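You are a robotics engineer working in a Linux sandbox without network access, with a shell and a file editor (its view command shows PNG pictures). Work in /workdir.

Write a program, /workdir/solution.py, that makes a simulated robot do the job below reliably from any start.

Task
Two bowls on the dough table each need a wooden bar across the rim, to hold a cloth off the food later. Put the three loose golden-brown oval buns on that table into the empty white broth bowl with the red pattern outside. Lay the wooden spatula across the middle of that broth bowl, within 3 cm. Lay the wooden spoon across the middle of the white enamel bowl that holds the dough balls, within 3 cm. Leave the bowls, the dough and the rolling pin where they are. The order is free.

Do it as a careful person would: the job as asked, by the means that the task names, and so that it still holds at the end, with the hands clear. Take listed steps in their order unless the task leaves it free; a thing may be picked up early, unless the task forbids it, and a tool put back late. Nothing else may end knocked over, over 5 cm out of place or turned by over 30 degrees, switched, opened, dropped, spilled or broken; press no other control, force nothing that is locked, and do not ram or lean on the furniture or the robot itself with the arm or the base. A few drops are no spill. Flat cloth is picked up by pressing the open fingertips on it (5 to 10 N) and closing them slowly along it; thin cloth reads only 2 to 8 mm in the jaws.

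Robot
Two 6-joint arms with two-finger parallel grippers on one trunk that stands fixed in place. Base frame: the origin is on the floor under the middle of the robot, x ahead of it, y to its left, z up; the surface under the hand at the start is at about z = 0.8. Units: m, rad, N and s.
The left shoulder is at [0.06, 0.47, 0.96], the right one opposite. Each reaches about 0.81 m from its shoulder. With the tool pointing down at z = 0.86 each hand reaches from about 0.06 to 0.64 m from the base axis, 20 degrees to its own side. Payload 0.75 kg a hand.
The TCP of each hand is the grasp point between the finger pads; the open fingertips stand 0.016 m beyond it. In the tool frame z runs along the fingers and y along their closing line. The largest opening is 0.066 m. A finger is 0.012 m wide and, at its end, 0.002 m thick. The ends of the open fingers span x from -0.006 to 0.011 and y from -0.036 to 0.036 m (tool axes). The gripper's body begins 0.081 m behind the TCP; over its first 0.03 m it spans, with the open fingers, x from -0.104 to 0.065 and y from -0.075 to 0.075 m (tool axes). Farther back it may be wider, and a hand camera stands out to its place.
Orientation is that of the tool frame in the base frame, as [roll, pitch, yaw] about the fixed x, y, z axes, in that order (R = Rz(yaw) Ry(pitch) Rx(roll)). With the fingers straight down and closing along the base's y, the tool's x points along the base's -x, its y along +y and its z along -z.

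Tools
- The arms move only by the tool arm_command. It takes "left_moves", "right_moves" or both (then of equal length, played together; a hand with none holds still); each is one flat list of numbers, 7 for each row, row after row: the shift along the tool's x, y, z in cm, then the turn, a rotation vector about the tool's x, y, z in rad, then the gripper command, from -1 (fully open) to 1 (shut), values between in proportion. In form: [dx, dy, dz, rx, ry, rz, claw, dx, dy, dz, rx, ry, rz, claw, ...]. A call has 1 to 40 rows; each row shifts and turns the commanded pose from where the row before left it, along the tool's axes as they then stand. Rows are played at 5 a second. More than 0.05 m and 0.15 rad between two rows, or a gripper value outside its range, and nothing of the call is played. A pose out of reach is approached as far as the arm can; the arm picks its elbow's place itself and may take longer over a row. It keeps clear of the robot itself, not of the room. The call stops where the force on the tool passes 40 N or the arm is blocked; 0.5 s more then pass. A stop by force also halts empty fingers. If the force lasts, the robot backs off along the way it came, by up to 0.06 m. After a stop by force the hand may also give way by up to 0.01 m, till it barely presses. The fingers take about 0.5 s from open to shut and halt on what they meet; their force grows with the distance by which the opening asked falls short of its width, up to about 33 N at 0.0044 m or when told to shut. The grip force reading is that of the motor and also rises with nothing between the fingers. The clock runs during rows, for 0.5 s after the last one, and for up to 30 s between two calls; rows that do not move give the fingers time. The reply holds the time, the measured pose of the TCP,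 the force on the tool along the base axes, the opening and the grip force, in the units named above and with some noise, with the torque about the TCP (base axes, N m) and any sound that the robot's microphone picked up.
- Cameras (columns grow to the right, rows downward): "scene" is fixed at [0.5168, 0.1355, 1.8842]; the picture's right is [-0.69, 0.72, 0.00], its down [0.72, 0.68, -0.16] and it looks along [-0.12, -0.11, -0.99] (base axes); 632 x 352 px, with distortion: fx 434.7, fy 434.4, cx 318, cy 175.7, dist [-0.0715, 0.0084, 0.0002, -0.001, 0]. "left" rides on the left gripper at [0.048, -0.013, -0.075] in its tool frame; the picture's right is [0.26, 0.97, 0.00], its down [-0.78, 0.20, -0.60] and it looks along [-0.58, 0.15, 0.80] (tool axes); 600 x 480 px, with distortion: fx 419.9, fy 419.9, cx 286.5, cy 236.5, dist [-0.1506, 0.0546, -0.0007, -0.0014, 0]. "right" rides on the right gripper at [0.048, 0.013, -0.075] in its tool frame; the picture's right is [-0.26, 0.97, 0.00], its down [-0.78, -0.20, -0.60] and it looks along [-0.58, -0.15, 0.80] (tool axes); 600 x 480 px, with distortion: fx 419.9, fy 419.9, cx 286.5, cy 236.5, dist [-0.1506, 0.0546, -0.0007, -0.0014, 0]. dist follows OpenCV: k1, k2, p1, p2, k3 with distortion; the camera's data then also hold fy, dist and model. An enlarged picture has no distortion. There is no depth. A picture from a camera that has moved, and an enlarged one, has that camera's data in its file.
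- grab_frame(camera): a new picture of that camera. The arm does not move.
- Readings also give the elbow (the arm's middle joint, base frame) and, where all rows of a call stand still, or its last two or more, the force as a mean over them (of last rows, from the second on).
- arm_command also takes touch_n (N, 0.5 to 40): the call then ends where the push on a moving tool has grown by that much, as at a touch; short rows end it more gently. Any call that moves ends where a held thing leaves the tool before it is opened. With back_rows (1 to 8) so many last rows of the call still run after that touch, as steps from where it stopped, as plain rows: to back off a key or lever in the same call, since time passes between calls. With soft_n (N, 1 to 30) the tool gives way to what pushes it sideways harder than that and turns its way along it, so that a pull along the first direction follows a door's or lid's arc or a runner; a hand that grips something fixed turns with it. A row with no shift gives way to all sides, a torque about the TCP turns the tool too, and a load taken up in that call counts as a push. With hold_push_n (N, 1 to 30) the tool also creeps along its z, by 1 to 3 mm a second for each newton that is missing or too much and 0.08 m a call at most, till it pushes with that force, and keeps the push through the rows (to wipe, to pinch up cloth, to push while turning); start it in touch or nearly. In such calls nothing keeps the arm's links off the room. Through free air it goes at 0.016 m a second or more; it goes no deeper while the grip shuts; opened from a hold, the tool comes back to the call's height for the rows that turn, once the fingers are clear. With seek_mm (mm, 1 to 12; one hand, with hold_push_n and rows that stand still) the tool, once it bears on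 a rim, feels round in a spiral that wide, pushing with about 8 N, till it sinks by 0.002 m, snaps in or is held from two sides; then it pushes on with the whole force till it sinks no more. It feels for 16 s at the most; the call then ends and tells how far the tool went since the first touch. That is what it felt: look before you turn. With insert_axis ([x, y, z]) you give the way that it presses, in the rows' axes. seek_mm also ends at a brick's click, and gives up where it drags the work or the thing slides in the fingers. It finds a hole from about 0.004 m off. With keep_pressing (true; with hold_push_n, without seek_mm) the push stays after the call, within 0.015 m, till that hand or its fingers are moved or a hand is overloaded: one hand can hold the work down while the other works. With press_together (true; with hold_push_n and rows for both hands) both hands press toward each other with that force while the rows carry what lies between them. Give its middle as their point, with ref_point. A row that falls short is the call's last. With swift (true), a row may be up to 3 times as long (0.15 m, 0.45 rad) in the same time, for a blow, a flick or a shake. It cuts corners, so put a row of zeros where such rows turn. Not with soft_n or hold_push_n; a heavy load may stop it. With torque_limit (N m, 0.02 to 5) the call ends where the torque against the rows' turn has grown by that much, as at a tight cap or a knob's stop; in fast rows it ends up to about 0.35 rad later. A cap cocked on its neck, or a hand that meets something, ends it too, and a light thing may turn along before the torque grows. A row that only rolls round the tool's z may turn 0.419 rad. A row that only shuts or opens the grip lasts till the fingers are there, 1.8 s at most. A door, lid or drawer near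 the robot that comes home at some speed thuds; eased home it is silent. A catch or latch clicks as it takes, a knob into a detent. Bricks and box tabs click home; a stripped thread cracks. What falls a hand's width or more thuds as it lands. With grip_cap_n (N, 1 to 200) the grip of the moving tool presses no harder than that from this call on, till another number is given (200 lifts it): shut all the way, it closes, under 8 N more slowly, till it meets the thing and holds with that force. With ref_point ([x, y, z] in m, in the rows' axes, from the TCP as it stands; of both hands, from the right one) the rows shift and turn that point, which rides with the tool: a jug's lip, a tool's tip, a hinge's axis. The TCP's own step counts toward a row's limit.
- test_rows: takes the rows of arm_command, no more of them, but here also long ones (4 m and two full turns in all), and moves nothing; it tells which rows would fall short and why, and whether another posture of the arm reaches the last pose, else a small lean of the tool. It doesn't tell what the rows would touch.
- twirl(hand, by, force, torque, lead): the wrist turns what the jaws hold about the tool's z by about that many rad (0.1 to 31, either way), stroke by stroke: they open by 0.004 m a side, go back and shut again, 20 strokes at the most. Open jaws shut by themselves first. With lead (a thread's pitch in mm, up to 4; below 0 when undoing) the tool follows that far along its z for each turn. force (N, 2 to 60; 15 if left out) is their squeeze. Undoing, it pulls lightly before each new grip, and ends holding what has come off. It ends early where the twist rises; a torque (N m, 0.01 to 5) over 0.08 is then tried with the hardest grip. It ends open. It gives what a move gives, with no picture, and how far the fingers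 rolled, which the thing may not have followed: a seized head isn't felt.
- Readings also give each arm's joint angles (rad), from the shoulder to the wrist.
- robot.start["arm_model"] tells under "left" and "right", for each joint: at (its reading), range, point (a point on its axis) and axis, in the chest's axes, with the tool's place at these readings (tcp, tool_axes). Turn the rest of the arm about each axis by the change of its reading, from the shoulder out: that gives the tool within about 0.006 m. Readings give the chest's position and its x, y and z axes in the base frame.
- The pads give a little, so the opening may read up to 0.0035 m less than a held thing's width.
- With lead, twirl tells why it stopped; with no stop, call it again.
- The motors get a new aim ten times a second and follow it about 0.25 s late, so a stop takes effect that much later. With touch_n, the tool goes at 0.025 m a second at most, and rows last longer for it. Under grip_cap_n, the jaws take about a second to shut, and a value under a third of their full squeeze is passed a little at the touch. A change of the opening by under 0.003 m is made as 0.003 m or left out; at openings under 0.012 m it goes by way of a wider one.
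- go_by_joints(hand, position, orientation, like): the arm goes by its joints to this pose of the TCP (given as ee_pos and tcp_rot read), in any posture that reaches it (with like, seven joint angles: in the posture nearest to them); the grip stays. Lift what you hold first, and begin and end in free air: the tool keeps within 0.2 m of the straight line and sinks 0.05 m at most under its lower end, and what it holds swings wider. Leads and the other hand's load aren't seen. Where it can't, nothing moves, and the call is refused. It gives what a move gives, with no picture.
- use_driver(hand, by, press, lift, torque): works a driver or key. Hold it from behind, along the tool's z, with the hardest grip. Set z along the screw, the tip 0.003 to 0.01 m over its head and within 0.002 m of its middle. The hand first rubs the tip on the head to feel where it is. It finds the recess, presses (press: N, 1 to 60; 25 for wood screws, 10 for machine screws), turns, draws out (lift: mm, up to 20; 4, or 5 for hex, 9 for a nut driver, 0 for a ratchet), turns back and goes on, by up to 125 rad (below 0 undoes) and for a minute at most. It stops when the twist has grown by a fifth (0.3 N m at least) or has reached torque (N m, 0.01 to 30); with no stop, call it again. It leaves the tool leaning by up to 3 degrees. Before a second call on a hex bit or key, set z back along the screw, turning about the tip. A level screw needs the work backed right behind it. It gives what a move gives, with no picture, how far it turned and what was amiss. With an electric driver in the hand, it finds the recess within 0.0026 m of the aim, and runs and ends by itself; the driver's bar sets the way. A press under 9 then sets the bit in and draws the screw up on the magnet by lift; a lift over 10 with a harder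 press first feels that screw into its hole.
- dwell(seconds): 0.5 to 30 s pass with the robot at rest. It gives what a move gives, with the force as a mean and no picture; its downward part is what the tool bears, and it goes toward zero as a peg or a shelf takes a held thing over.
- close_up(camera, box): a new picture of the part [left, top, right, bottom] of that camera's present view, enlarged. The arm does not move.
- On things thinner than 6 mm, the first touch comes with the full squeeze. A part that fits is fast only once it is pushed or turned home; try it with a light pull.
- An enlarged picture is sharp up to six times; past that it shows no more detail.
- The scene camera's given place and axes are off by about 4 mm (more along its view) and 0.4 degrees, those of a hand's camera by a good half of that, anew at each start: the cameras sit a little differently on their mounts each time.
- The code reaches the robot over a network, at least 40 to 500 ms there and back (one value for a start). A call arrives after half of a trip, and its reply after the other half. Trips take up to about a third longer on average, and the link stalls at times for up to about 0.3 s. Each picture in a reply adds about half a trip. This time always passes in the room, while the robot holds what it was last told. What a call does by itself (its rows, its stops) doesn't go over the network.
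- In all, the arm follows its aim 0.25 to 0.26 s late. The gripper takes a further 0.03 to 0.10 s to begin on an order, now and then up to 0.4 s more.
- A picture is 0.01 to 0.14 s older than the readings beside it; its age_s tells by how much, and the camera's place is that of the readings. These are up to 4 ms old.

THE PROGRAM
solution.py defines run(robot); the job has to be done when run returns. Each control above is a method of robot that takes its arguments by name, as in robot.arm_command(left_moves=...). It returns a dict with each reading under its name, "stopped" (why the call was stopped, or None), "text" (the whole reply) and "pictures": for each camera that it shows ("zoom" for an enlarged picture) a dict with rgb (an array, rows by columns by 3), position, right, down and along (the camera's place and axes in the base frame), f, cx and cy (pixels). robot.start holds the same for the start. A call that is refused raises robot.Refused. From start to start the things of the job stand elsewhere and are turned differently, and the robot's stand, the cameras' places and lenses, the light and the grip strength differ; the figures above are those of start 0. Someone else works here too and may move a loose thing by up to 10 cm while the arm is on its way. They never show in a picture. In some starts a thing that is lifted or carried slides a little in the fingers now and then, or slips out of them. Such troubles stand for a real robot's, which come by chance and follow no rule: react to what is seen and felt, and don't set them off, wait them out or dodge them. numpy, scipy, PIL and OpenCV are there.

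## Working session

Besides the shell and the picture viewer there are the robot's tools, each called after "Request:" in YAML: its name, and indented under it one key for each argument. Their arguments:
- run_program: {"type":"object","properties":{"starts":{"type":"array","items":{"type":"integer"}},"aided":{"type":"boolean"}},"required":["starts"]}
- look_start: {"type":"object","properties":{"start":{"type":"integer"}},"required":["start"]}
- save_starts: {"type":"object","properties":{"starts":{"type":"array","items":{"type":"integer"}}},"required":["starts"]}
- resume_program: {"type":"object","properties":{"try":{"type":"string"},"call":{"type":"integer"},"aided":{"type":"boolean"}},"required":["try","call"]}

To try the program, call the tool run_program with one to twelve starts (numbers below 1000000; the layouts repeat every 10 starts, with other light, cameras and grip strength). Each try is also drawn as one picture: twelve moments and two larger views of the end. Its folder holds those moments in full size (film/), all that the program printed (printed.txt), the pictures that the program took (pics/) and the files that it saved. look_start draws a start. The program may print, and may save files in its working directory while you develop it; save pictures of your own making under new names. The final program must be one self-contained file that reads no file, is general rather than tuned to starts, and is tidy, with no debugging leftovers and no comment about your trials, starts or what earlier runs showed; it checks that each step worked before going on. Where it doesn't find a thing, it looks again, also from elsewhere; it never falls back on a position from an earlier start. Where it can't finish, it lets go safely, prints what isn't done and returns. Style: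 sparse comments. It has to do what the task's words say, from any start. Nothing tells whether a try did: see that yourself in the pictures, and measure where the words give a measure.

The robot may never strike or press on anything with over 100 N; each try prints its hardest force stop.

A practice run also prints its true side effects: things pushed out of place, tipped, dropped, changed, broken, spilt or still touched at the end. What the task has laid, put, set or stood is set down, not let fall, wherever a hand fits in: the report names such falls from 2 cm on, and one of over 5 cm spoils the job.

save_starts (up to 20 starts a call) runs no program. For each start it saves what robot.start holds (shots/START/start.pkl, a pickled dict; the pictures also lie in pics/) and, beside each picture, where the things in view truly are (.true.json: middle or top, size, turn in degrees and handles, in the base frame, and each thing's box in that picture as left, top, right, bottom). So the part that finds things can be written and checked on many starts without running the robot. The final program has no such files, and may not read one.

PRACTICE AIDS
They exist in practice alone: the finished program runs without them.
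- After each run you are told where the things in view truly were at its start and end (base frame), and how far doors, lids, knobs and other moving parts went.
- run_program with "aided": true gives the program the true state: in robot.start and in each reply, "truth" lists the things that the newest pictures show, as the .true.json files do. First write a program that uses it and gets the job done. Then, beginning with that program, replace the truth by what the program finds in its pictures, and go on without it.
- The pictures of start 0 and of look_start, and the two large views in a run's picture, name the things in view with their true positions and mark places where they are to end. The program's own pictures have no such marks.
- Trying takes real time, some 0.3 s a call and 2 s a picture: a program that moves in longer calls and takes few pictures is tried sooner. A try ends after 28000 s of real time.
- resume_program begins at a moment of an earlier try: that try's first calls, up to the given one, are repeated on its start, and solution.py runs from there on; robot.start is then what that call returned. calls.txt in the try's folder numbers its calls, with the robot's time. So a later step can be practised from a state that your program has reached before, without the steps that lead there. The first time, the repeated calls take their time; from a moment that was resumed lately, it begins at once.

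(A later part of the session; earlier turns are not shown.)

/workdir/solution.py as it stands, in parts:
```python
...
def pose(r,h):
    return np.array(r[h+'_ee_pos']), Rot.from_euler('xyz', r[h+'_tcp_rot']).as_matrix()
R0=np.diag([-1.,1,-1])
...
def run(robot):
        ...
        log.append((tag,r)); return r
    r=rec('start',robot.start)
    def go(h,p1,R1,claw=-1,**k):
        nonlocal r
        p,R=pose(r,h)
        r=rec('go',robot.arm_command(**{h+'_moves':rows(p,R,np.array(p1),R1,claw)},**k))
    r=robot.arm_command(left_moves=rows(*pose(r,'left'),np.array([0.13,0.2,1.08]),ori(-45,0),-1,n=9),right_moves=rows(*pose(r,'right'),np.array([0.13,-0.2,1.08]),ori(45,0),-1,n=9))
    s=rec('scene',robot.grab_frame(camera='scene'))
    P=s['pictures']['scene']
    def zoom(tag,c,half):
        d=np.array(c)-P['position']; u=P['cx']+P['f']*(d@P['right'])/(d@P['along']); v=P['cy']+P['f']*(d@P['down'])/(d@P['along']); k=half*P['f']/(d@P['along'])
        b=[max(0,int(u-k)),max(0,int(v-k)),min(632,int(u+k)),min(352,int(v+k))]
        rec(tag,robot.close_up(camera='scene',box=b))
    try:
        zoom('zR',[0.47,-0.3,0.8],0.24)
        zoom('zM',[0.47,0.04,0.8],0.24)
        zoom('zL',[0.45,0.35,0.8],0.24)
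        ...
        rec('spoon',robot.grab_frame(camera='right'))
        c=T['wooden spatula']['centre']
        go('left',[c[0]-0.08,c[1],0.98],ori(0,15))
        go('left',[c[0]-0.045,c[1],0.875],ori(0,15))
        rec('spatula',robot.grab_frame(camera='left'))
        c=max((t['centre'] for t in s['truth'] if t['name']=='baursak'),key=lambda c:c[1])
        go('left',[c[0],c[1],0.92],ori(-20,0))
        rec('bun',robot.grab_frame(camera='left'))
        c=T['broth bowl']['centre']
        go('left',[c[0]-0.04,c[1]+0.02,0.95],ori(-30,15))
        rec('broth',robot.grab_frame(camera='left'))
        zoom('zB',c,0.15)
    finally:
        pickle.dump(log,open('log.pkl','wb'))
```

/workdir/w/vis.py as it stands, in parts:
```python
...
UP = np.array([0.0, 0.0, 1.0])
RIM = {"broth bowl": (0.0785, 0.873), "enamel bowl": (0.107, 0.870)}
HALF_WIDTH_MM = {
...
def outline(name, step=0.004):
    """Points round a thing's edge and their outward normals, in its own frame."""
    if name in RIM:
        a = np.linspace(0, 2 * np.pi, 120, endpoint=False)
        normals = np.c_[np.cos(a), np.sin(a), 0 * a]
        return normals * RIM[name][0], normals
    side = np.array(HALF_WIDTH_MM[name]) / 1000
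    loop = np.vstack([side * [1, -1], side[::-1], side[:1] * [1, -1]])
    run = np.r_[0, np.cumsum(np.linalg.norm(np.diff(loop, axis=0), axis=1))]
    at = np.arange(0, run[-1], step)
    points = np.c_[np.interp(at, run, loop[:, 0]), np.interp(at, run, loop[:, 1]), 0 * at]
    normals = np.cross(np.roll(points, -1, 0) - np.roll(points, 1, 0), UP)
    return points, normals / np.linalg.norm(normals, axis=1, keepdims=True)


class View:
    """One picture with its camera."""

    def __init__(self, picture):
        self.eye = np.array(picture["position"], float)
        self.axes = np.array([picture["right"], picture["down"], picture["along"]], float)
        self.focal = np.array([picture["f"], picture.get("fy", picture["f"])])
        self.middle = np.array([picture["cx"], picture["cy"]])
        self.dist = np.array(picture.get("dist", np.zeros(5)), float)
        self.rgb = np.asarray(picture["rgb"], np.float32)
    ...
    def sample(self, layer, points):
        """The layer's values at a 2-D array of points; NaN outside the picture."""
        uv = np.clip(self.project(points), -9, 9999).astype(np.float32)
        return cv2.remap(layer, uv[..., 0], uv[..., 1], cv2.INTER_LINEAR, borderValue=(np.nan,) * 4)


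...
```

```bash
cd /workdir/w; cat > main.py <<'EOF'
"""Puts three buns into the broth bowl, then lays the spatula and the spoon across the two bowls."""
from itertools import product

import cv2
import numpy as np
from scipy.spatial.transform import Rotation

TABLE = 0.80
AREA = (0.22, 0.80, -0.66, 0.66)
UP = np.array([0.0, 0.0, 1.0])
BROTH, ENAMEL = "broth bowl", "enamel bowl"
RIM = {BROTH: (0.0785, 0.873), ENAMEL: (0.107, 0.870)}  # radius, height
HALF_WIDTH_MM = {  # along the utensil, from the handle's end to the head
    "spoon": [(-150, 2), (-147, 5.8), (-60, 5.8), (60, 5.1), (66, 6.5), (75, 15), (82, 20), (95, 23.5),
              (110, 24.4), (125, 22.7), (136, 18.5), (145, 11), (149.5, 2)],
    "spatula": [(-149, 2), (-145, 7.5), (-135, 9.5), (-125, 8.7), (-113, 6), (0, 5.3), (71, 5.3), (79, 9),
                (99, 29), (144, 29.5), (147.5, 15), (148.5, 1)],
    "handle": [(-45, 5.3), (45, 5.3)],
}
BOWL_OF = {"spatula": BROTH, "spoon": ENAMEL}
HANDLE_RADIUS = 0.006
BALANCE = 0.028  # from a utensil's middle toward its head
BUN_HALF = np.array([0.0245, 0.0195, 0.0145])
CAP_AREA = 1.25e-3
BUN_GRIP_N = 4.5
OPEN = 0.066
TIP = 0.016
WRIST = 0.2
REACH = 0.585  # shoulder to wrist, short of the stretched arm


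class Retry(Exception):
    """This attempt is off; look again and start the step anew."""


# Geometry

def turn(yaw):
    return Rotation.from_euler("z", yaw).as_matrix()


def heading(yaw):
    return np.array([np.cos(yaw), np.sin(yaw), 0.0])


def wrap(angle):
    return (angle + np.pi) % (2 * np.pi) - np.pi


def apart(a, b):
    return np.linalg.norm(np.asarray(a)[..., :2] - np.asarray(b)[..., :2], axis=-1)


def tool_axes(yaw, lean):
    """Fingers down and leaning toward the heading yaw, closing level across it."""
    return Rotation.from_euler("yz", [-lean, yaw]).as_matrix() @ np.diag([-1.0, 1.0, -1.0])


def frame(pose):
    return Rotation.from_euler("xyz", pose[3:]).as_matrix()


def along(pose, offsets):
    return pose[:3] + np.multiply.outer(offsets, frame(pose)[:, 0])


def outline(name, step=0.004):
    """Points round a thing's edge and their outward normals, in its own frame."""
    if name in RIM:
        a = np.linspace(0, 2 * np.pi, 120, endpoint=False)
        normals = np.c_[np.cos(a), np.sin(a), 0 * a]
        return normals * RIM[name][0], normals
    side = np.array(HALF_WIDTH_MM[name]) / 1000
    loop = np.vstack([side * [1, -1], side[::-1], side[:1] * [1, -1]])
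    run = np.r_[0, np.cumsum(np.linalg.norm(np.diff(loop, axis=0), axis=1))]
    at = np.arange(0, run[-1], step)
    points = np.c_[np.interp(at, run, loop[:, 0]), np.interp(at, run, loop[:, 1]), 0 * at]
    normals = np.cross(np.roll(points, -1, 0) - np.roll(points, 1, 0), UP)
    return points, normals / np.linalg.norm(normals, axis=1, keepdims=True)


def gripper_points(opening):
    """Points on the outside of the fingers and of the body, in the tool frame."""
    fingers = [(0.002 + x * (0.008 + 0.16 * d), y * (opening / 2 + t * (0.003 + 0.36 * d)), TIP - d)
               for d in np.linspace(0, 0.097, 10) for x in (-1, 1) for y in (-1, 1) for t in (0, 1)]
    body = product(np.linspace(-0.104, 0.065, 7), np.linspace(-0.075, 0.075, 7), (-0.081, -0.11))
    return np.array(fingers + list(body))


def bowl_gap(points, name, middle):
    """Rough distance of points from a bowl's wall."""
    radius, top = RIM[name]
    depth = np.clip(top - points[..., 2], 0, top - TABLE) / (top - TABLE)
    wall = radius + 0.002 - 0.04 * depth ** 2
    return np.hypot(apart(points, middle) - wall, np.maximum(points[..., 2] - top, 0)) - 0.003


# Seeing

class View:
    """One picture with its camera."""

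    def __init__(self, picture):
        self.eye = np.array(picture["position"], float)
        self.axes = np.array([picture["right"], picture["down"], picture["along"]], float)
        self.focal = np.array([picture["f"], picture.get("fy", picture["f"])])
        self.middle = np.array([picture["cx"], picture["cy"]])
        self.dist = np.array(picture.get("dist", np.zeros(5)), float)
        rgb = cv2.GaussianBlur(np.asarray(picture["rgb"], np.float32), (0, 0), 0.7)
        self.size = np.array(rgb.shape[1::-1])
        red, green, blue = cv2.split(rgb)
        self.wood = red - blue
        self.white = 1.5 * blue - 0.5 * red
        self.orange = np.log((red + 15) ** 2 / ((green + 15) * (blue + 15)))
        self.dark = ((red < 120) & (self.wood < 30)).astype(np.float32)

    def layer(self, name):
        return self.white if name in RIM else self.wood

    def project(self, points):
        q = (np.asarray(points, float) - self.eye) @ self.axes.T
        xy = q[..., :2] / np.maximum(q[..., 2:], 1e-3)
        x, y = xy[..., 0], xy[..., 1]
        r2 = np.minimum(x * x + y * y, 2.0)
        k1, k2, p1, p2, k3 = self.dist
        k = 1 + r2 * (k1 + r2 * (k2 + r2 * k3))
        bent = [x * k + 2 * p1 * x * y + p2 * (r2 + 2 * x * x), y * k + p1 * (r2 + 2 * y * y) + 2 * p2 * x * y]
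        return np.stack(bent, -1) * self.focal + self.middle

    def sample(self, layer, points):
        """The layer's values at a 2-D array of points; NaN outside the picture."""
        uv = np.clip(self.project(points), -9, 9999).astype(np.float32)
        return cv2.remap(layer, uv[..., 0], uv[..., 1], cv2.INTER_LINEAR, borderValue=np.nan)

    def at_height(self, point, z):
        return self.eye + (point - self.eye) * (z - self.eye[2]) / (point[2] - self.eye[2])


def around(point, half):
    return point[0] - half, point[0] + half, point[1] - half, point[1] + half


def plane(area, z, step):
    x, y = np.meshgrid(np.arange(*area[:2], step), np.arange(*area[2:], step), indexing="ij")
    return np.stack([x, y, np.full_like(x, z)], -1)


def sweep(view, name, z, area=AREA, count=1, step=0.003):
    """The likeliest level poses of a thing's outline in the area, at height z."""
    points, normals = outline(name)
    margin = int(np.abs(points).max() / step) + 4
    grid = plane(np.add(area, np.array([-1, 1, -1, 1]) * margin * step), z, step)
    flat = cv2.GaussianBlur(view.sample(view.layer(name), grid), (5, 5), 0.8)
    fall = -np.nan_to_num(np.stack(np.gradient(flat), -1))
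    fall /= np.linalg.norm(fall, axis=-1, keepdims=True) + (8 if name in RIM else 3)
    peaks = []
    for yaw in [0.0] if name in RIM else np.radians(np.arange(0, 360, 2.5)):
        cells = np.round(points @ turn(yaw).T / step).astype(int)[:, :2]
        low = cells.min(0)
        stencil = np.zeros((*(cells.max(0) + 1 - low), 2), np.float32)
        np.add.at(stencil, tuple((cells - low).T), (normals @ turn(yaw).T)[:, :2])
        score = cv2.matchTemplate(fall, stencil, cv2.TM_CCORR)
        for _ in range(count):
            _, top, _, (col, row) = cv2.minMaxLoc(score)
            peaks.append((top, np.r_[grid[row - low[0], col - low[1]], 0, 0, yaw]))
            cv2.circle(score, (col, row), 25, 0, -1)
    poses = []
    for _, pose in sorted(peaks, key=lambda peak: -peak[0]):
        if all(apart(pose, other) > 0.06 for other in poses):
            poses.append(pose)
    return poses[:count]


def evidence(view, name, poses, gap=0.0025):
    """Edge contrast (-1 to 1) along the outline for each pose; NaN where hidden or out of the picture."""
    points, normals = outline(name)
    turns = Rotation.from_euler("xyz", poses[:, 3:]).as_matrix().transpose(0, 2, 1)
    inner, outer = ((points + side * gap * normals) @ turns + poses[:, None, :3] for side in (-1, 1))
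    step = view.sample(view.layer(name), inner) - view.sample(view.layer(name), outer)
    return np.where(view.sample(view.dark, inner) > 0.5, np.nan, np.tanh(step / (50 if name in RIM else 20)))


def fit(view, name, pose, spread, gaps=(0.006, 0.004, 0.0025, 0.0015)):
    """Refines a pose (x, y, z, roll, pitch, yaw) with the given doubts; returns it with its evidence."""
    rng = np.random.default_rng(0)
    spread = np.array(spread, float)
    free = spread > 0
    mean, cov = np.zeros(free.sum()), np.eye(free.sum())
    for i, gap in enumerate(np.repeat(gaps, 3)):
        draws = rng.multivariate_normal(mean, cov, 3000 if i == 0 else 300)
        poses = np.tile(pose, (len(draws), 1))
        poses[:, free] += draws * spread[free]
        score = np.nan_to_num(evidence(view, name, poses, gap)).mean(1) - 0.004 * (draws ** 2).sum(1)
        top = np.argsort(-score)[:20]
        mean, cov = draws[top[:5]].mean(0), 1.3 * np.cov(draws[top].T) + 1e-4 * np.eye(len(mean))
    return poses[top[0]], evidence(view, name, poses[top[:1]])[0]


def support(edges):
    """The share of an outline that the picture bears out."""
    return np.nan_to_num(edges).mean()


def bun_caps(view, area=AREA, step=0.001):
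    """The buns' orange caps as (pose, area as a share of one whole cap)."""
    grid = plane(area, TABLE + 0.018, step)
    flat = view.sample(view.orange, grid)
    wood = view.orange[(view.wood > 35) & (view.orange < 1.1)]
    level = np.median(wood) if wood.size > 1000 else 0.6
    mask = (np.nan_to_num(flat) > level + 0.58).astype(np.uint8)
    mask = cv2.morphologyEx(mask, cv2.MORPH_OPEN, cv2.getStructuringElement(cv2.MORPH_ELLIPSE, (15, 15)))
    count, labels = cv2.connectedComponents(mask)
    caps = []
    for k in range(1, count):
        points = grid[labels == k]
        size, axes = np.linalg.eigh(np.cov(points[:, :2].T))
        if np.percentile(flat[labels == k], 80) > level + 0.7:
            yaw = np.arctan2(axes[1, 1], axes[0, 1])
            caps.append((np.r_[points.mean(0), 0, 0, yaw], len(points) * step ** 2 / CAP_AREA))
    return caps


# Moving

class Hand:
    def __init__(self, job, side):
        self.job, self.side = job, side
        start = job.robot.start
        self.shoulder = np.add(start["arm_model"][side]["point"][1], start["chest position"])
        self.opening = OPEN
        self.holding = False
        self.parked = False

    @property
    def place(self):
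        return np.array(self.job.state[self.side + "_ee_pos"])

    @property
    def axes(self):
        return Rotation.from_euler("xyz", self.job.state[self.side + "_tcp_rot"]).as_matrix()

    @property
    def width(self):
        return self.job.state[self.side + "_grip_width"]

    def bearing(self, point):
        return np.arctan2(*(point[:2] - self.shoulder[:2])[::-1])

    def reaches(self, point, axes, reach=REACH):
        wrist = point - WRIST * axes[:, 2] - self.shoulder
        twist = wrap(np.arctan2(-axes[0, 1], axes[1, 1]) - np.arctan2(wrist[1], wrist[0]))
        return np.linalg.norm(wrist) <= reach and np.hypot(*wrist[:2]) > 0.15 and abs(twist) < 2.3

    def rows(self, point, axes, speed, rest):
        """An eased straight path from the present pose, then some rows at rest."""
        shift, start = point - self.place, self.axes
        spin = Rotation.from_matrix(start.T @ axes).as_rotvec()
        count = int(min(36, max(np.linalg.norm(shift) / (0.2 * speed), np.linalg.norm(spin) / 0.11) * 1.3 + 1))
        shares = np.minimum(np.minimum(np.arange(count), np.arange(count)[::-1]) + 1.0, 2)
        rows, done = [], 0.0
        for share in np.r_[shares / shares.sum(), np.zeros(rest)]:
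            now = start @ Rotation.from_rotvec(spin * done).as_matrix()
            rows += [*(now.T @ shift * share * 100), *(spin * share), 1 - 2 * self.opening / OPEN]
            done += share
        return [float(x) for x in rows]

    def move(self, point, axes=None, speed=0.2, rest=0, **options):
        """One straight move; returns why it stopped early, or None."""
        self.parked = False
        rows = self.rows(point, self.axes if axes is None else axes, speed, rest)
        self.job.state = self.job.robot.arm_command(**{self.side + "_moves": rows}, **options)
        if self.holding and self.width < 0.003:
            self.holding = False
            raise Retry("it slipped out of the fingers")
        return self.job.state["stopped"]

    def go(self, point, axes=None, speed=0.2, within=None):
        """A move through free air, corrected for the soft joints until it is within the given distance."""
        axes = self.axes if axes is None else axes
        for _ in range(4):
            stopped = self.move(point, axes, speed, rest=1 if within else 0)
            if stopped:
                raise Retry(f"the arm was stopped: {stopped}")
            if not within or np.linalg.norm(point - self.place) < within:
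                return

    def grip(self, opening, newtons=200):
        self.opening = opening
        self.move(self.place, rest=6 if opening == 0 else 2, grip_cap_n=newtons)

    def look(self):
        return View(self.job.robot.grab_frame(camera=self.side)["pictures"][self.side])

    def park(self):
        if self.parked:
            return
        if self.place[2] < 0.96:
            self.move(np.r_[self.place[:2], 0.98] - 0.02 * heading(self.bearing(self.place)))
        sign = np.sign(self.shoulder[1])
        self.opening = OPEN
        self.move(self.shoulder + [0.07, -0.17 * sign, 0.1], tool_axes(-0.9 * sign, 0))
        self.parked = True


# The job

class Job:
    def __init__(self, robot):
        self.robot, self.state = robot, robot.start
        self.hands = [Hand(self, "left"), Hand(self, "right")]
        self.scene = View(robot.start["pictures"]["scene"])
        self.bowls, self.utensils, self.buns, self.served = {}, {}, [], []

    def zoom(self, points, margin):
        """A close-up of the scene camera round these points."""
        corners = np.reshape(points, (-1, 1, 3)) + margin * np.array([[1, 0, 0], [-1, 0, 0], [0, 1, 0], [0, -1, 0]])
        uv = self.scene.project(corners.reshape(-1, 3))
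        low = np.clip(uv.min(0), 0, self.scene.size - 40)
        high = np.clip(uv.max(0), low + 40, self.scene.size)
        box = [int(x) for x in (*low, *high)]
        return View(self.robot.close_up(camera="scene", box=box)["pictures"]["zoom"])

    def survey(self):
        for hand in self.hands:
            hand.park()
        self.scene = View(self.robot.grab_frame(camera="scene")["pictures"]["scene"])
        for name, (_, top) in RIM.items():
            pose, edges = fit(self.scene, name, sweep(self.scene, name, top)[0], [0.004, 0.004, 0, 0, 0, 0])
            self.bowls[name] = pose[:3]
        self.buns, self.served = [], []
        for pose, size in bun_caps(self.scene):
            if apart(self.scene.at_height(pose[:3], RIM[BROTH][1]), self.bowls[BROTH]) < RIM[BROTH][0]:
                self.served.append(self.scene.at_height(pose[:3], TABLE + 0.035))
            elif 0.55 < size < 1.6:
                self.buns.append(pose)
        print("bowls", self.bowls, "buns", self.buns, "served", self.served)  #DEV

    def find_utensil(self, name):
        for pose in sweep(self.scene, name, TABLE + HANDLE_RADIUS, count=3):
            view = self.zoom(along(pose, [-0.15, 0.15]), 0.05)
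            fits = {kind: fit(view, kind, pose, [0.01, 0.006, 0.03, 0, 0, 0.025]) for kind in BOWL_OF}
            print(name, {k: (f[0], support(f[1])) for k, f in fits.items()})  #DEV
            if max(fits, key=lambda kind: support(fits[kind][1])) == name and support(fits[name][1]) > 0.5:
                pose = fits[name][0]
                z = TABLE + HANDLE_RADIUS if pose[2] < 0.845 else RIM[BOWL_OF[name]][1] + HANDLE_RADIUS
                pose[:3] = view.at_height(pose[:3], z)
                self.utensils[name] = pose
                return pose
        raise Retry(f"the {name} is not in sight")

    def clearance(self, point, axes, opening, spare=None):
        """The least gap between the gripper and the things round it, bar the one at spare."""
        points = point + gripper_points(opening) @ axes.T
        gaps = [bowl_gap(points, name, middle).min() for name, middle in self.bowls.items()]
        for bun in self.buns:
            if bun is not spare:
                gaps.append(np.linalg.norm(points - bun[:3], axis=1).min() - BUN_HALF[0])
        return min(gaps)

    def plan_bun_grasp(self, hand, bun):
        plans = []
        for yaw, lean in product(np.radians(np.arange(-180, 180, 7.5)), np.radians([0, 8, 15, 20, 25, 30])):
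            axes = tool_axes(yaw, lean)
            point = np.r_[bun[:2], TABLE + 0.0145] - 0.008 * axes[:, 2]
            if hand.reaches(point, axes) and hand.reaches(point - 0.09 * axes[:, 2], axes):
                gap = min(self.clearance(point, axes, OPEN, bun), 0.018)
                cost = np.sin(yaw - bun[5]) ** 2 + 2 * lean + 0.15 * abs(wrap(yaw - hand.bearing(bun))) - 150 * gap
                plans.append((cost, gap, axes, np.degrees([yaw, lean])))
        print("bun plan", min(plans, key=lambda plan: plan[0])[1::2] if plans else None)  #DEV
        return min(plans, key=lambda plan: plan[0])[2] if plans else None

    def sight_bun(self, hand, guess, slack):
        """The bun's middle from the hand camera; its apparent size gives the distance."""
        view = hand.look()
        caps = [cap for cap in bun_caps(view, around(guess, 0.08), 0.0005) if 0.6 < cap[1] < 1.7]
        if not caps:
            raise Retry("the bun is not where it was")
        pose, size = min(caps, key=lambda cap: apart(cap[0], guess))
        middle = view.eye + (pose[:3] - view.eye) / np.sqrt(size) - 0.004 * UP
        print("sight bun", middle, size, np.degrees(pose[5]), "guess", guess)  #DEV
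        if apart(middle, guess) > slack:
            raise Retry("the bun has been moved")
        return middle

    def pick_bun(self, hand, bun, axes):
        middle = np.r_[bun[:2], TABLE + BUN_HALF[2]]
        hand.opening = OPEN
        hand.go(middle - 0.09 * axes[:, 2] + 0.06 * UP, axes)
        hand.go(middle - 0.09 * axes[:, 2], axes, 0.12, within=0.006)
        middle = self.sight_bun(hand, middle, 0.04)
        hand.go(middle - 0.045 * axes[:, 2], axes, 0.08, within=0.003)
        middle = self.sight_bun(hand, middle, 0.012)
        point = middle - 0.008 * axes[:, 2] - 0.002 * axes[:, 0]
        hand.move(point - 0.02 * UP, axes, 0.03, touch_n=4)  #EXP
        print("TOUCH dz", (hand.place - point) * 1000)  #DEV
        hand.go(np.r_[point[:2], hand.place[2] + 0.005], axes, 0.03, within=0.002)  #EXP
        hand.look()  #DEV
        hand.grip(0, BUN_GRIP_N)
        if hand.width < 0.025:
            raise Retry("the fingers missed the bun")
        hand.holding = True
        hand.go(hand.place + 0.11 * UP - 0.02 * axes[:, 2], axes, 0.1)

    def sight_rim(self, hand, name):
        """The middle of a bowl's rim from the hand camera."""
        view = hand.look()
        pose = np.r_[self.bowls[name], 0, 0, 0]
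        pose, edges = fit(view, name, pose, [0.015, 0.015, 0.008, 0.05, 0.05, 0], (0.012, 0.006, 0.003, 0.001))
        print("sight rim", pose, support(edges), np.isfinite(edges).mean(), "scene", self.bowls[name])  #DEV
        return pose

    def serve_bun(self, hand):
        bowl = self.bowls[BROTH]
        yaw = hand.bearing(bowl)
        lean = next(a for a in np.radians([0, 5, 10, 15, 20, 25, 30])
                    if hand.reaches(bowl + 0.025 * heading(yaw) - 0.02 * UP, tool_axes(yaw, a)))
        axes = tool_axes(yaw, lean)
        hand.go(bowl - 0.08 * axes[:, 2] - 0.02 * heading(yaw), axes, 0.12, within=0.006)
        rim = self.sight_rim(hand, BROTH)[:3]
        spots = []
        for r, a in product((0, 0.01, 0.02, 0.028), np.radians(np.arange(0, 360, 20))):
            offset = r * heading(yaw + a)
            z = TABLE + 0.022 + 0.012 * (r / 0.028) ** 2
            for other in self.served:
                d = apart(bowl + offset, other)
                z = max(z, TABLE + 0.028 + 0.029 * np.sqrt(max(0, 1 - (d / 0.046) ** 2)))
            spots.append((z + (0.01 * abs(np.sin(a)) if self.served else -0.02 * np.cos(a) * r / 0.028), z, offset))
        _, z, offset = min(spots, key=lambda spot: spot[0])
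        point = np.r_[rim[:2] + offset[:2], z + rim[2] - bowl[2] + 0.006] - 0.008 * axes[:, 2]
        print("spot", offset, z, np.degrees(lean))  #DEV
        hand.go(point + (rim[2] + 0.025 - point[2]) * axes[:, 2] / axes[2, 2], axes, 0.08, within=0.004)
        hand.move(point, axes, 0.04, touch_n=4)
        hand.look()  #DEV
        hand.holding = False
        hand.grip(min(OPEN, hand.width + 0.012))
        hand.go(point - 0.09 * axes[:, 2], axes, 0.08)

    def plan_bar(self, hand, name, pose):
        bowl = self.bowls[BOWL_OF[name]]
        grasp = along(pose, BALANCE)
        plans = []
        for lean, yaw in product(np.radians(np.arange(0, 45, 2.5)), np.radians(np.arange(-70, 71, 5))):
            pick_axes, lay_axes = tool_axes(pose[5] + np.pi, lean), tool_axes(yaw, lean)
            spot = bowl - BALANCE * heading(yaw)
            if not (hand.reaches(grasp, pick_axes) and hand.reaches(grasp + 0.11 * UP, pick_axes)
                    and hand.reaches(spot + 0.045 * UP, lay_axes)):
                continue
            bar = bowl + np.outer(np.linspace(-0.15, 0.15, 31), heading(yaw))
            gaps = [apart(bar, middle).min() - RIM[other][0] for other, middle in self.bowls.items() if other != BOWL_OF[name]]
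            gaps += [apart(bar[:, None], along(lay, np.linspace(-0.15, 0.15, 31))).min()
                     for other, lay in self.utensils.items() if other != name]
            plans.append((lean + 0.3 * abs(yaw) - 30 * min(*gaps, 0.06), lean, yaw))
        if not plans:
            raise Retry(f"the {name} is out of reach")
        return min(plans)[1:]

    def sight_handle(self, hand, guess, yaw, slack):
        view = hand.look()
        poses = np.array([np.r_[guess + shift * heading(yaw + np.pi / 2), 0, 0, yaw + skew]
                          for shift in np.arange(-0.04, 0.04, 0.001) for skew in np.radians(np.arange(-10, 11))])
        score = np.nan_to_num(evidence(view, "handle", poses)).mean(1)
        best = poses[score.argmax()]
        print("sight handle", best, score.max(), "guess", guess)  #DEV
        if score.max() < 0.3 or apart(best, guess) > slack:
            raise Retry("the handle has been moved")
        return best[:3]

    def lay(self, name):
        pose = self.find_utensil(name)
        hand = self.hands[0 if name == "spatula" else 1]
        lean, yaw = self.plan_bar(hand, name, pose)
        print("plan", np.degrees([lean, yaw]))  #DEV
        axes = tool_axes(pose[5] + np.pi, lean)
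        grasp = along(pose, BALANCE)
        hand.opening = 0.045
        hand.go(grasp - 0.08 * axes[:, 2] + 0.08 * UP, axes)
        hand.go(grasp - 0.08 * axes[:, 2], axes, 0.12, within=0.006)
        grasp = self.sight_handle(hand, grasp, pose[5], 0.035)
        hand.go(grasp - 0.05 * axes[:, 2], axes, 0.06, within=0.003)
        grasp = self.sight_handle(hand, grasp, pose[5], 0.008)
        self.zoom(along(pose, [-0.15, 0.15]), 0.05)  #DEV
        point = grasp - 0.011 * axes[:, 2] - 0.003 * axes[:, 0]
        hand.go(point + 0.018 * UP, axes, 0.06, within=0.003)
        hand.move(point - 0.02 * UP, axes, 0.025, touch_n=4)
        print("TOUCH dz", (hand.place - point) * 1000)  #DEV
        hand.look()  #DEV
        hand.grip(0)
        if hand.width < 0.004:
            raise Retry(f"the fingers missed the {name}")
        hand.holding = True
        lift = hand.place - grasp
        hand.go(hand.place + 0.11 * UP, axes, 0.1)
        hand.look()  #DEV
        bowl = self.bowls[BOWL_OF[name]]
        axes = tool_axes(yaw, lean)
        point = bowl - BALANCE * heading(yaw) + HANDLE_RADIUS * UP + turn(yaw - pose[5] - np.pi) @ lift
        hand.go(point + 0.035 * UP, axes, 0.12, within=0.004)
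        self.sight_rim(hand, BOWL_OF[name])  #DEV
        view = self.zoom(bowl, 0.2)
        held, edges = fit(view, name, np.r_[bowl + 0.041 * UP, 0, 0, yaw + np.pi], [0.015, 0.015, 0, 0, 0, 0.05])
        print("held", held, support(edges), np.isfinite(edges).mean(), "bowl", bowl)  #DEV
        if support(edges) > 0.2:
            point[:2] += bowl[:2] - held[:2]
        hand.go(point + 0.02 * UP, axes, 0.05, within=0.003)
        hand.move(point - 0.025 * UP, axes, 0.025, touch_n=3)
        print("TOUCH dz", (hand.place - point) * 1000)  #DEV
        hand.look()  #DEV
        hand.holding = False
        hand.grip(0.04)
        hand.go(hand.place - 0.05 * axes[:, 2] + 0.02 * UP, axes, 0.06)

    def step(self, work):
        try:
            self.survey()
            return work()
        except Retry as why:
            print("again:", why)
            for hand in self.hands:
                hand.holding = False
                if not hand.parked:
                    hand.grip(OPEN)

    def next_bun(self):
        if not self.buns:
            return True
        hand = self.hands[0]
        bun = min(self.buns, key=lambda pose: apart(pose, hand.shoulder))
        self.pick_bun(hand, bun, self.plan_bun_grasp(hand, bun))
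        self.serve_bun(hand)

    def work(self):
        for _ in range(7):
            if self.step(self.next_bun):
                break
        for name in BOWL_OF:
            for _ in range(3):
                if self.step(lambda: self.lay(name) or True):
                    break
            self.survey()
            self.find_utensil(name)


def run(robot):
    Job(robot).work()
EOF
cat > devtail.py <<'EOF'


_run = run
class _Log:
    def __init__(s, robot):
        s.r, s.start, s.Refused, s.n = robot, robot.start, robot.Refused, 0
        s.last = {}
    def __getattr__(s, name):
        def call(**k):
            r = getattr(s.r, name)(**k); s.n += 1
            if name == 'arm_command':
                for h in ('left', 'right'):
                    if h + '_moves' in k:
                        m = np.reshape(k[h + '_moves'], (-1, 7))
                        print(f"  #{s.n} t={r['t']} {h[0]} n={len(m)} d={np.linalg.norm(m[:, :3].sum(0)) * 10:.0f}", np.array(r[h + '_ee_pos']), 'F', r[h + '_contact_force'],
                              'w', r[h + '_grip_width'], r[h + '_grip_force'], {a: b for a, b in k.items() if 'moves' not in a} or '', r['stopped'] or '',
                              *[l for l in r['text'].split('\n') if 'sound' in l or 'hear' in l or 'short' in l])
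            else:
                print(f"  #{s.n} {name} {k.get('camera', '')}")
            for i, t in enumerate(r.get('truth', [])):
                if t['name'] in ('baursak', 'wooden spoon', 'wooden spatula', 'broth bowl', 'enamel bowl') and name != 'arm_command':
                    key = (t['name'], tuple(t['centre']))
                    if key not in s.last:
                        s.last[key] = 1
                        print('      TRUTH', t['name'], t['centre'], t.get('yaw'), 'tilt', t.get('tilt'), t.get('foot_top_z'))
            return r
        return call
def run(robot):
    np.set_printoptions(precision=4, suppress=True, linewidth=250, legacy='1.25')
    try:
        _run(_Log(robot))
    finally:
        print(('.' * 100 + '\n') * 0, end='')
EOF
cat > mk.sh <<'EOF'
#!/bin/bash
cd /workdir/w
if [ "$1" = final ]; then grep -v '#DEV' main.py > ../solution.py; else
python3 - <<'PY'
s=open('main.py').read()+open('devtail.py').read()
s=s.replace('\n_run = run\n','''\n_run = run
import builtins
_f = open('dev.txt', 'a')
def print(*a, **k):
    builtins.print(*a, **k, file=_f, flush=True)
    if a and str(a[0]).startswith(('again', 'Not done', 'Done')): builtins.print(*a, **k)
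''')
open('../solution.py','w').write(s)
PY
fi
python3 -m py_compile ../solution.py && wc -l ../solution.py
EOF
chmod +x mk.sh; ./mk.sh
```

```text
582 ../solution.py
```

Request:
run_program:
  starts: [0,1,2]
  aided: true

```text
start 0: the program crashed; ended at 167 s after 109 calls; force stops 0; side effects: none; picture: runs/005_start0/film.png
truly, at the start (base frame, m): baursak middle [0.321, 0.209, 0.814], turned -10.0 degrees; broth bowl middle [0.5, 0.16, 0.836], turned 90.0 degrees; baursak middle [0.366, 0.0, 0.814], turned -35.0 degrees; baursak middle [0.373, 0.066, 0.814], turned 1.0 degrees; wooden spoon middle [0.444, -0.303, 0.808], turned -180.0 degrees; enamel bowl middle [0.53, -0.06, 0.835], turned 90.0 degrees; wooden spatula middle [0.412, 0.32, 0.806], turned -180.0 degrees; chilled dough ball middle [0.487, -0.085, 0.821], turned 90.0 degrees; chilled dough ball middle [0.53, -0.025, 0.82], turned 90.0 degrees; chilled dough ball middle [0.573, -0.085, 0.822], turned 90.0 degrees; rolling pin middle [0.625, 0.24, 0.824], turned -90.0 degrees
truly, at the end (base frame, m): baursak middle [0.518, 0.142, 0.825], turned -8.0 degrees; broth bowl middle [0.5, 0.16, 0.836], turned 90.0 degrees; baursak middle [0.464, 0.17, 0.845], turned -8.0 degrees; baursak middle [0.484, 0.168, 0.823], turned 92.0 degrees; wooden spoon middle [0.444, -0.303, 0.808], turned -180.0 degrees; enamel bowl middle [0.53, -0.06, 0.835], turned 90.0 degrees; wooden spatula middle [0.495, 0.16, 0.878], turned 180.0 degrees
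truly, parts that move: dough roller crank turns from 0 (shut) to 360 (open) degrees: -0 at the start, -0 to -0 on the way, -0 at the end
Traceback (most recent call last):
  File "solution.py", line 580, in run
    _run(_Log(robot))
    ~~~~^^^^^^^^^^^^^
  File "solution.py", line 544, in run
    Job(robot).work()
    ~~~~~~~~~~~~~~~^^
  File "solution.py", line 540, in work
    self.find_utensil(name)
    ~~~~~~~~~~~~~~~~~^^^^^^
  File "solution.py", line 349, in find_utensil
    raise Retry(f"the {name} is not in sight")
<run_path>.Retry: the spatula is not in sight

start 1: the program ran to its end; ended at 213 s after 157 calls; force stops 0; side effects: baursak was dropped, not set down; wooden spoon was let fall 2 cm into its place; picture: runs/005_start1/film.png
truly, at the start (base frame, m): baursak middle [0.349, 0.148, 0.814], turned 155.0 degrees; broth bowl middle [0.519, 0.222, 0.836], turned 170.0 degrees; baursak middle [0.422, -0.046, 0.814], turned -31.0 degrees; baursak middle [0.381, 0.065, 0.814], turned -121.0 degrees; wooden spoon middle [0.442, -0.259, 0.808], turned -180.0 degrees; enamel bowl middle [0.58, -0.06, 0.835], turned 90.0 degrees; wooden spatula middle [0.438, 0.415, 0.806], turned -180.0 degrees; chilled dough ball middle [0.537, -0.085, 0.821], turned 90.0 degrees; chilled dough ball middle [0.58, -0.025, 0.82], turned 90.0 degrees; rolling pin middle [0.675, 0.24, 0.824], turned -90.0 degrees; chilled dough ball middle [0.623, -0.085, 0.822], turned 90.0 degrees
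truly, at the end (base frame, m): baursak middle [0.501, 0.235, 0.822], turned -122.0 degrees; broth bowl middle [0.519, 0.222, 0.836], turned 170.0 degrees; baursak middle [0.534, 0.206, 0.824], turned -49.0 degrees; wooden spoon middle [0.583, -0.058, 0.878], turned -172.0 degrees; enamel bowl middle [0.58, -0.06, 0.835], turned 90.0 degrees; wooden spatula middle [0.524, 0.218, 0.877], turned -179.0 degrees
truly, parts that move: rusk mill crank turns from 0 (shut) to 360 (open) degrees: 0 at the start, 0 to 0 on the way, 0 at the end; wafer iron switch turns from -12 (shut) to 12 (open) degrees: -12 at the start, -12 to -12 on the way, -12 at the end; dough roller crank turns from 0 (shut) to 360 (open) degrees: -0 at the start, -0 to -0 on the way, -0 at the end
again: the arm was stopped: stopped in row 5 (left hand): the held thing left the tool; the commanded pose is now the measured one
again: the fingers missed the spoon

start 2: the program ran to its end; ended at 334 s after 207 calls; force stops 0; side effects: none; picture: runs/005_start2/film.png
truly, at the start (base frame, m): baursak middle [0.335, 0.154, 0.814], turned 95.0 degrees; broth bowl middle [0.493, 0.142, 0.836], turned 179.0 degrees; baursak middle [0.312, -0.144, 0.814], turned 69.0 degrees; baursak middle [0.338, 0.057, 0.814], turned 4.0 degrees; wooden spoon middle [0.45, -0.353, 0.808], turned 180.0 degrees; enamel bowl middle [0.53, -0.06, 0.835], turned 90.0 degrees; wooden spatula middle [0.422, 0.313, 0.806], turned -180.0 degrees; chilled dough ball middle [0.487, -0.085, 0.821], turned 90.0 degrees; chilled dough ball middle [0.53, -0.025, 0.82], turned 90.0 degrees; chilled dough ball middle [0.573, -0.085, 0.822], turned 90.0 degrees; lump of dough middle [0.646, -0.243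, 0.821]
truly, at the end (base frame, m): baursak middle [0.503, 0.138, 0.822], turned 99.0 degrees; broth bowl middle [0.493, 0.142, 0.836], turned 179.0 degrees; baursak middle [0.312, -0.144, 0.814], turned 69.0 degrees; baursak middle [0.338, 0.057, 0.814], turned 4.0 degrees; wooden spoon middle [0.53, -0.058, 0.878], turned 179.0 degrees; enamel bowl middle [0.53, -0.06, 0.835], turned 90.0 degrees; wooden spatula middle [0.497, 0.124, 0.877], turned 179.0 degrees
truly, parts that move: rusk mill crank turns from 0 (shut) to 360 (open) degrees: 0 at the start, 0 to 0 on the way, 0 at the end; dough roller crank turns from 0 (shut) to 360 (open) degrees: -0 at the start, -0 to -0 on the way, -0 at the end; wafer iron switch turns from -12 (shut) to 12 (open) degrees: -12 at the start, -12 to -12 on the way, -12 at the end
again: the fingers missed the bun
again: the fingers missed the bun
again: the fingers missed the bun
again: the fingers missed the bun
again: the fingers missed the bun
again: the fingers missed the bun
again: the fingers missed the spoon
```

```bash
cd /workdir; cut -c1-190 runs/005_start1/dev.txt | grep -v "grab_frame\|close_up" | sed 's/array//g; s/the commanded pose.*//' | head -75
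```

```text
  #1 t=2.9 l n=11 d=208 [0.1307 0.2972 1.0603] F [5.6, -10.2, 5.3] w 0.0661 0.0  
  #2 t=5.6 r n=11 d=270 [ 0.1311 -0.2962  1.0618] F [6.4, 10.1, 5.5] w 0.0661 0.0  
      TRUTH baursak [0.349, 0.148, 0.814] 155.0 tilt 0 [0.8, 0.829]
      TRUTH broth bowl [0.519, 0.222, 0.836] 170.0 tilt 0 [0.8, 0.873]
      TRUTH baursak [0.422, -0.046, 0.814] -31.0 tilt 0 [0.8, 0.829]
      TRUTH baursak [0.381, 0.065, 0.814] -121.0 tilt 0 [0.8, 0.829]
      TRUTH wooden spoon [0.442, -0.259, 0.808] -180.0 tilt 0 [0.8, 0.816]
      TRUTH enamel bowl [0.58, -0.06, 0.835] 90.0 tilt 0 [0.8, 0.871]
      TRUTH wooden spatula [0.438, 0.415, 0.806] -180.0 tilt 0 [0.8, 0.811]
bowls {'broth bowl': ([0.5177, 0.2182, 0.873 ]), 'enamel bowl': ([ 0.5765, -0.063 ,  0.87  ])} buns [([0.3399, 0.1465, 0.818 , 0.    , 0.    , 1.7168]), ([0.3734, 0.0645,
bun plan (0.018, ([-75.,   0.]))
  #4 t=8.6 l n=9 d=274 [0.3361 0.1487 0.9632] F [-11.6, 12.8, -4.7] w 0.0661 0.0  
  #5 t=10.1 l n=5 d=59 [0.344  0.1435 0.9111] F [1.1, -1.9, 5.9] w 0.0661 0.0  
  #6 t=11.1 l n=2 d=8 [0.3408 0.1475 0.9029] F [3.6, -3.7, 5.4] w 0.0661 0.0  
sight bun [0.3474 0.1468 0.8059] 0.9056 142.47555714737356 guess [0.3399 0.1465 0.8145]
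  #8 t=13.0 l n=6 d=52 [0.3467 0.1458 0.8523] F [1.3, -2.5, 6.2] w 0.0661 0.1  
sight bun [0.3485 0.1491 0.8124] 0.9701999999999998 147.67396243594123 guess [0.3474 0.1468 0.8059]
  #10 t=15.8 l n=12 d=52 [0.348  0.1475 0.8151] F [-3.0, 1.7, -0.1] w 0.0658 0.0 {'touch_n': 4} stopped in row 11 (left hand): the force on the tool changed by as much as was asked; the comm
TOUCH dz [-1.0155  0.3397 -5.2554]
  #11 t=17.0 l n=3 d=5 [0.3466 0.149  0.8154] F [-2.1, 1.6, -3.5] w 0.0661 0.0  
  #12 t=18.1 l n=3 d=6 [0.349  0.148  0.8182] F [1.4, -2.0, -3.7] w 0.0661 0.0  
  #13 t=19.1 l n=2 d=2 [0.3492 0.1477 0.8184] F [3.5, -2.9, -4.4] w 0.0661 0.0  
  #15 t=22.8 l n=7 d=0 [0.3495 0.1472 0.8193] F [3.0, -3.0, -0.2] w 0.0423 5.0 {'grip_cap_n': 4.5} 
  #16 t=25.1 l n=9 d=130 [0.3479 0.1476 0.9421] F [-0.9, 0.5, -9.5] w 0.0423 5.0  
  #17 t=27.9 l n=11 d=168 [0.4993 0.2255 0.9716] F [-21.1, 10.2, -5.9] w 0.0423 5.1  
  #18 t=29.0 l n=3 d=19 [0.5019 0.2271 0.9563] F [0.5, -0.4, 4.8] w 0.0423 4.6  
      TRUTH baursak [0.5, 0.228, 0.951] -158.0 tilt 1 [0.936, 0.966]
sight rim [ 0.5242  0.2179  0.8743  0.0136 -0.0479  0.    ] 0.20962521 0.5083333333333333 scene [0.5177 0.2182 0.873 ]
spot [ 0.0175 -0.0096  0.    ] 0.8281224489795919 0.0
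  #20 t=31.2 l n=7 d=72 [0.5407 0.21   0.8942] F [-25.5, 12.8, -3.3] w 0.0423 5.1  
  #21 t=32.2 l n=2 d=6 [0.5417 0.2093 0.9006] F [-24.9, 13.1, -4.0] w 0.042 5.3  
  #22 t=33.5 l n=10 d=57 [0.5408 0.2099 0.8968] F [-17.3, 10.1, -5.8] w 0.042 5.1 {'touch_n': 4} stopped in row 3 (left hand): the force on the tool changed by as much as was asked; the comm
      TRUTH baursak [0.539, 0.21, 0.892] -158.0 tilt 1 [0.877, 0.906]
  #24 t=35.3 l n=3 d=0 [0.541  0.2097 0.8967] F [9.7, -5.5, 2.0] w 0.054 0.0 {'grip_cap_n': 200} 
  #25 t=36.5 l n=3 d=37 [0.5418 0.2085 0.9298] F [-15.5, 7.7, -7.5] w 0.054 0.1  
  #26 t=37.5 l n=2 d=54 [0.5277 0.2159 0.9713] F [23.8, -12.1, 1.0] w 0.054 0.0  
  #27 t=40.8 l n=14 d=413 [0.1242 0.2993 1.0653] F [4.1, -9.5, 6.0] w 0.0661 0.0  
      TRUTH baursak [0.51, 0.236, 0.822] -100.0 tilt 0 [0.808, 0.837]
bowls {'broth bowl': ([0.5176, 0.2183, 0.873 ]), 'enamel bowl': ([ 0.5765, -0.0629,  0.87  ])} buns [([0.3731, 0.0644, 0.818 , 0.    , 0.    , 1.156 ]), ([ 0.4181, -0.050
bun plan (0.018, ([-112.5,    0. ]))
  #29 t=44.5 l n=13 d=342 [0.3687 0.0668 0.9664] F [-14.6, 19.3, -5.1] w 0.0661 0.0  
  #30 t=46.0 l n=5 d=62 [0.3768 0.0617 0.9091] F [1.9, -4.2, 6.4] w 0.0661 0.0  
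  #31 t=47.0 l n=2 d=6 [0.3737 0.0664 0.8996] F [4.9, -7.2, 5.0] w 0.0661 0.1  
sight bun [0.3783 0.0664 0.8137] 0.9962 56.6365016304586 guess [0.3731 0.0644 0.8145]
  #33 t=48.6 l n=5 d=41 [0.3776 0.0636 0.8633] F [2.1, -4.9, 6.0] w 0.0661 0.0  
  #34 t=49.6 l n=2 d=5 [0.3784 0.0664 0.8574] F [2.7, -4.8, 5.6] w 0.0661 0.1  
sight bun [0.3792 0.0674 0.8121] 0.9672 57.295199464382385 guess [0.3783 0.0664 0.8137]
  #36 t=52.5 l n=13 d=57 [0.3795 0.0663 0.8154] F [-0.7, 1.0, 1.9] w 0.0661 0.1 {'touch_n': 4} stopped in row 12 (left hand): the force on the tool changed by as much as was asked; the comma
TOUCH dz [ 1.0783  0.78   -4.6999]
  #37 t=53.7 l n=3 d=5 [0.3793 0.0665 0.8154] F [4.3, -4.4, -1.9] w 0.0661 0.1  
  #38 t=54.9 l n=3 d=5 [0.3759 0.0671 0.8181] F [-1.3, 3.8, -3.2] w 0.0661 0.1  
  #39 t=55.8 l n=2 d=4 [0.3777 0.065  0.8198] F [0.2, -0.3, -3.1] w 0.0661 0.0  
  #41 t=59.7 l n=7 d=0 [0.3789 0.0644 0.8206] F [-0.4, 1.6, 0.0] w 0.0378 3.9 {'grip_cap_n': 4.5} 
  #42 t=62.0 l n=9 d=130 [0.3766 0.0662 0.9396] F [-0.6, 0.8, -9.2] w 0.0378 4.6  
  #43 t=66.4 l n=19 d=186 [0.5005 0.2268 0.9611] F [-5.8, 2.4, -5.2] w 0.0378 4.8  
  #44 t=67.4 l n=2 d=8 [0.5016 0.229  0.9617] F [-11.4, 7.6, -3.8] w 0.0378 3.9  
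  #45 t=68.3 l n=2 d=9 [0.5015 0.2267 0.9599] F [3.2, -1.5, 6.4] w 0.0378 4.2  
  #46 t=69.3 l n=2 d=7 [0.501  0.2273 0.9527] F [0.0, 0.8, 5.0] w 0.0378 4.6  
      TRUTH baursak [0.499, 0.228, 0.946] -37.0 tilt 1 [0.931, 0.961]
sight rim [ 0.5294  0.2191  0.8655 -0.0031  0.0751  0.    ] 0.34615135 0.5833333333333334 scene [0.5176 0.2183 0.873 ]
spot [ 0.0175 -0.0096  0.    ] 0.8281224489795919 0.0
  #48 t=71.7 l n=8 d=79 [0.5418 0.2091 0.8851] F [-24.8, 13.3, -2.6] w 0.0378 3.9  
  #49 t=72.7 l n=2 d=7 [0.5478 0.2096 0.8902] F [-26.0, 13.0, -3.2] w 0.0378 4.4  
  #50 t=73.9 l n=10 d=56 [0.5475 0.2098 0.8901] F [-20.4, 9.7, -4.1] w 0.0378 3.9 {'touch_n': 4} stopped in row 3 (left hand): the force on the tool changed by as much as was asked; the comm
      TRUTH baursak [0.545, 0.211, 0.883] -38.0 tilt 1 [0.869, 0.898]
  #52 t=76.0 l n=3 d=0 [0.5474 0.2096 0.8902] F [-4.8, 1.7, -1.8] w 0.0498 0.0 {'grip_cap_n': 200} 
  #53 t=77.2 l n=3 d=34 [0.5465 0.2108 0.9166] F [-14.1, 7.4, -7.1] w 0.0498 0.1  
  #54 t=78.3 l n=3 d=66 [0.5289 0.2202 0.969 ] F [3.2, -2.8, -6.7] w 0.0498 0.1  
  #55 t=81.7 l n=14 d=414 [0.1287 0.2978 1.0649] F [5.0, -10.4, 5.5] w 0.0658 0.1  
      TRUTH baursak [0.501, 0.235, 0.822] -122.0 tilt 0 [0.808, 0.837]
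      TRUTH baursak [0.534, 0.206, 0.824] -49.0 tilt 36 [0.796, 0.853]
bowls {'broth bowl': ([0.5176, 0.2182, 0.873 ]), 'enamel bowl': ([ 0.5765, -0.0629,  0.87  ])} buns [([ 0.4181, -0.0503,  0.818 ,  0.    ,  0.    ,  2.4005])] served [([0
bun plan (0.018, ([-37.5,  15. ]))
  #57 t=85.9 l n=15 d=440 [ 0.3949 -0.0344  0.9622] F [-17.8, 28.8, -8.0] w 0.0658 0.0  
  #58 t=87.5 l n=5 d=61 [ 0.4    -0.039   0.9069] F [3.2, -5.9, 6.3] w 0.0658 0.1  
```

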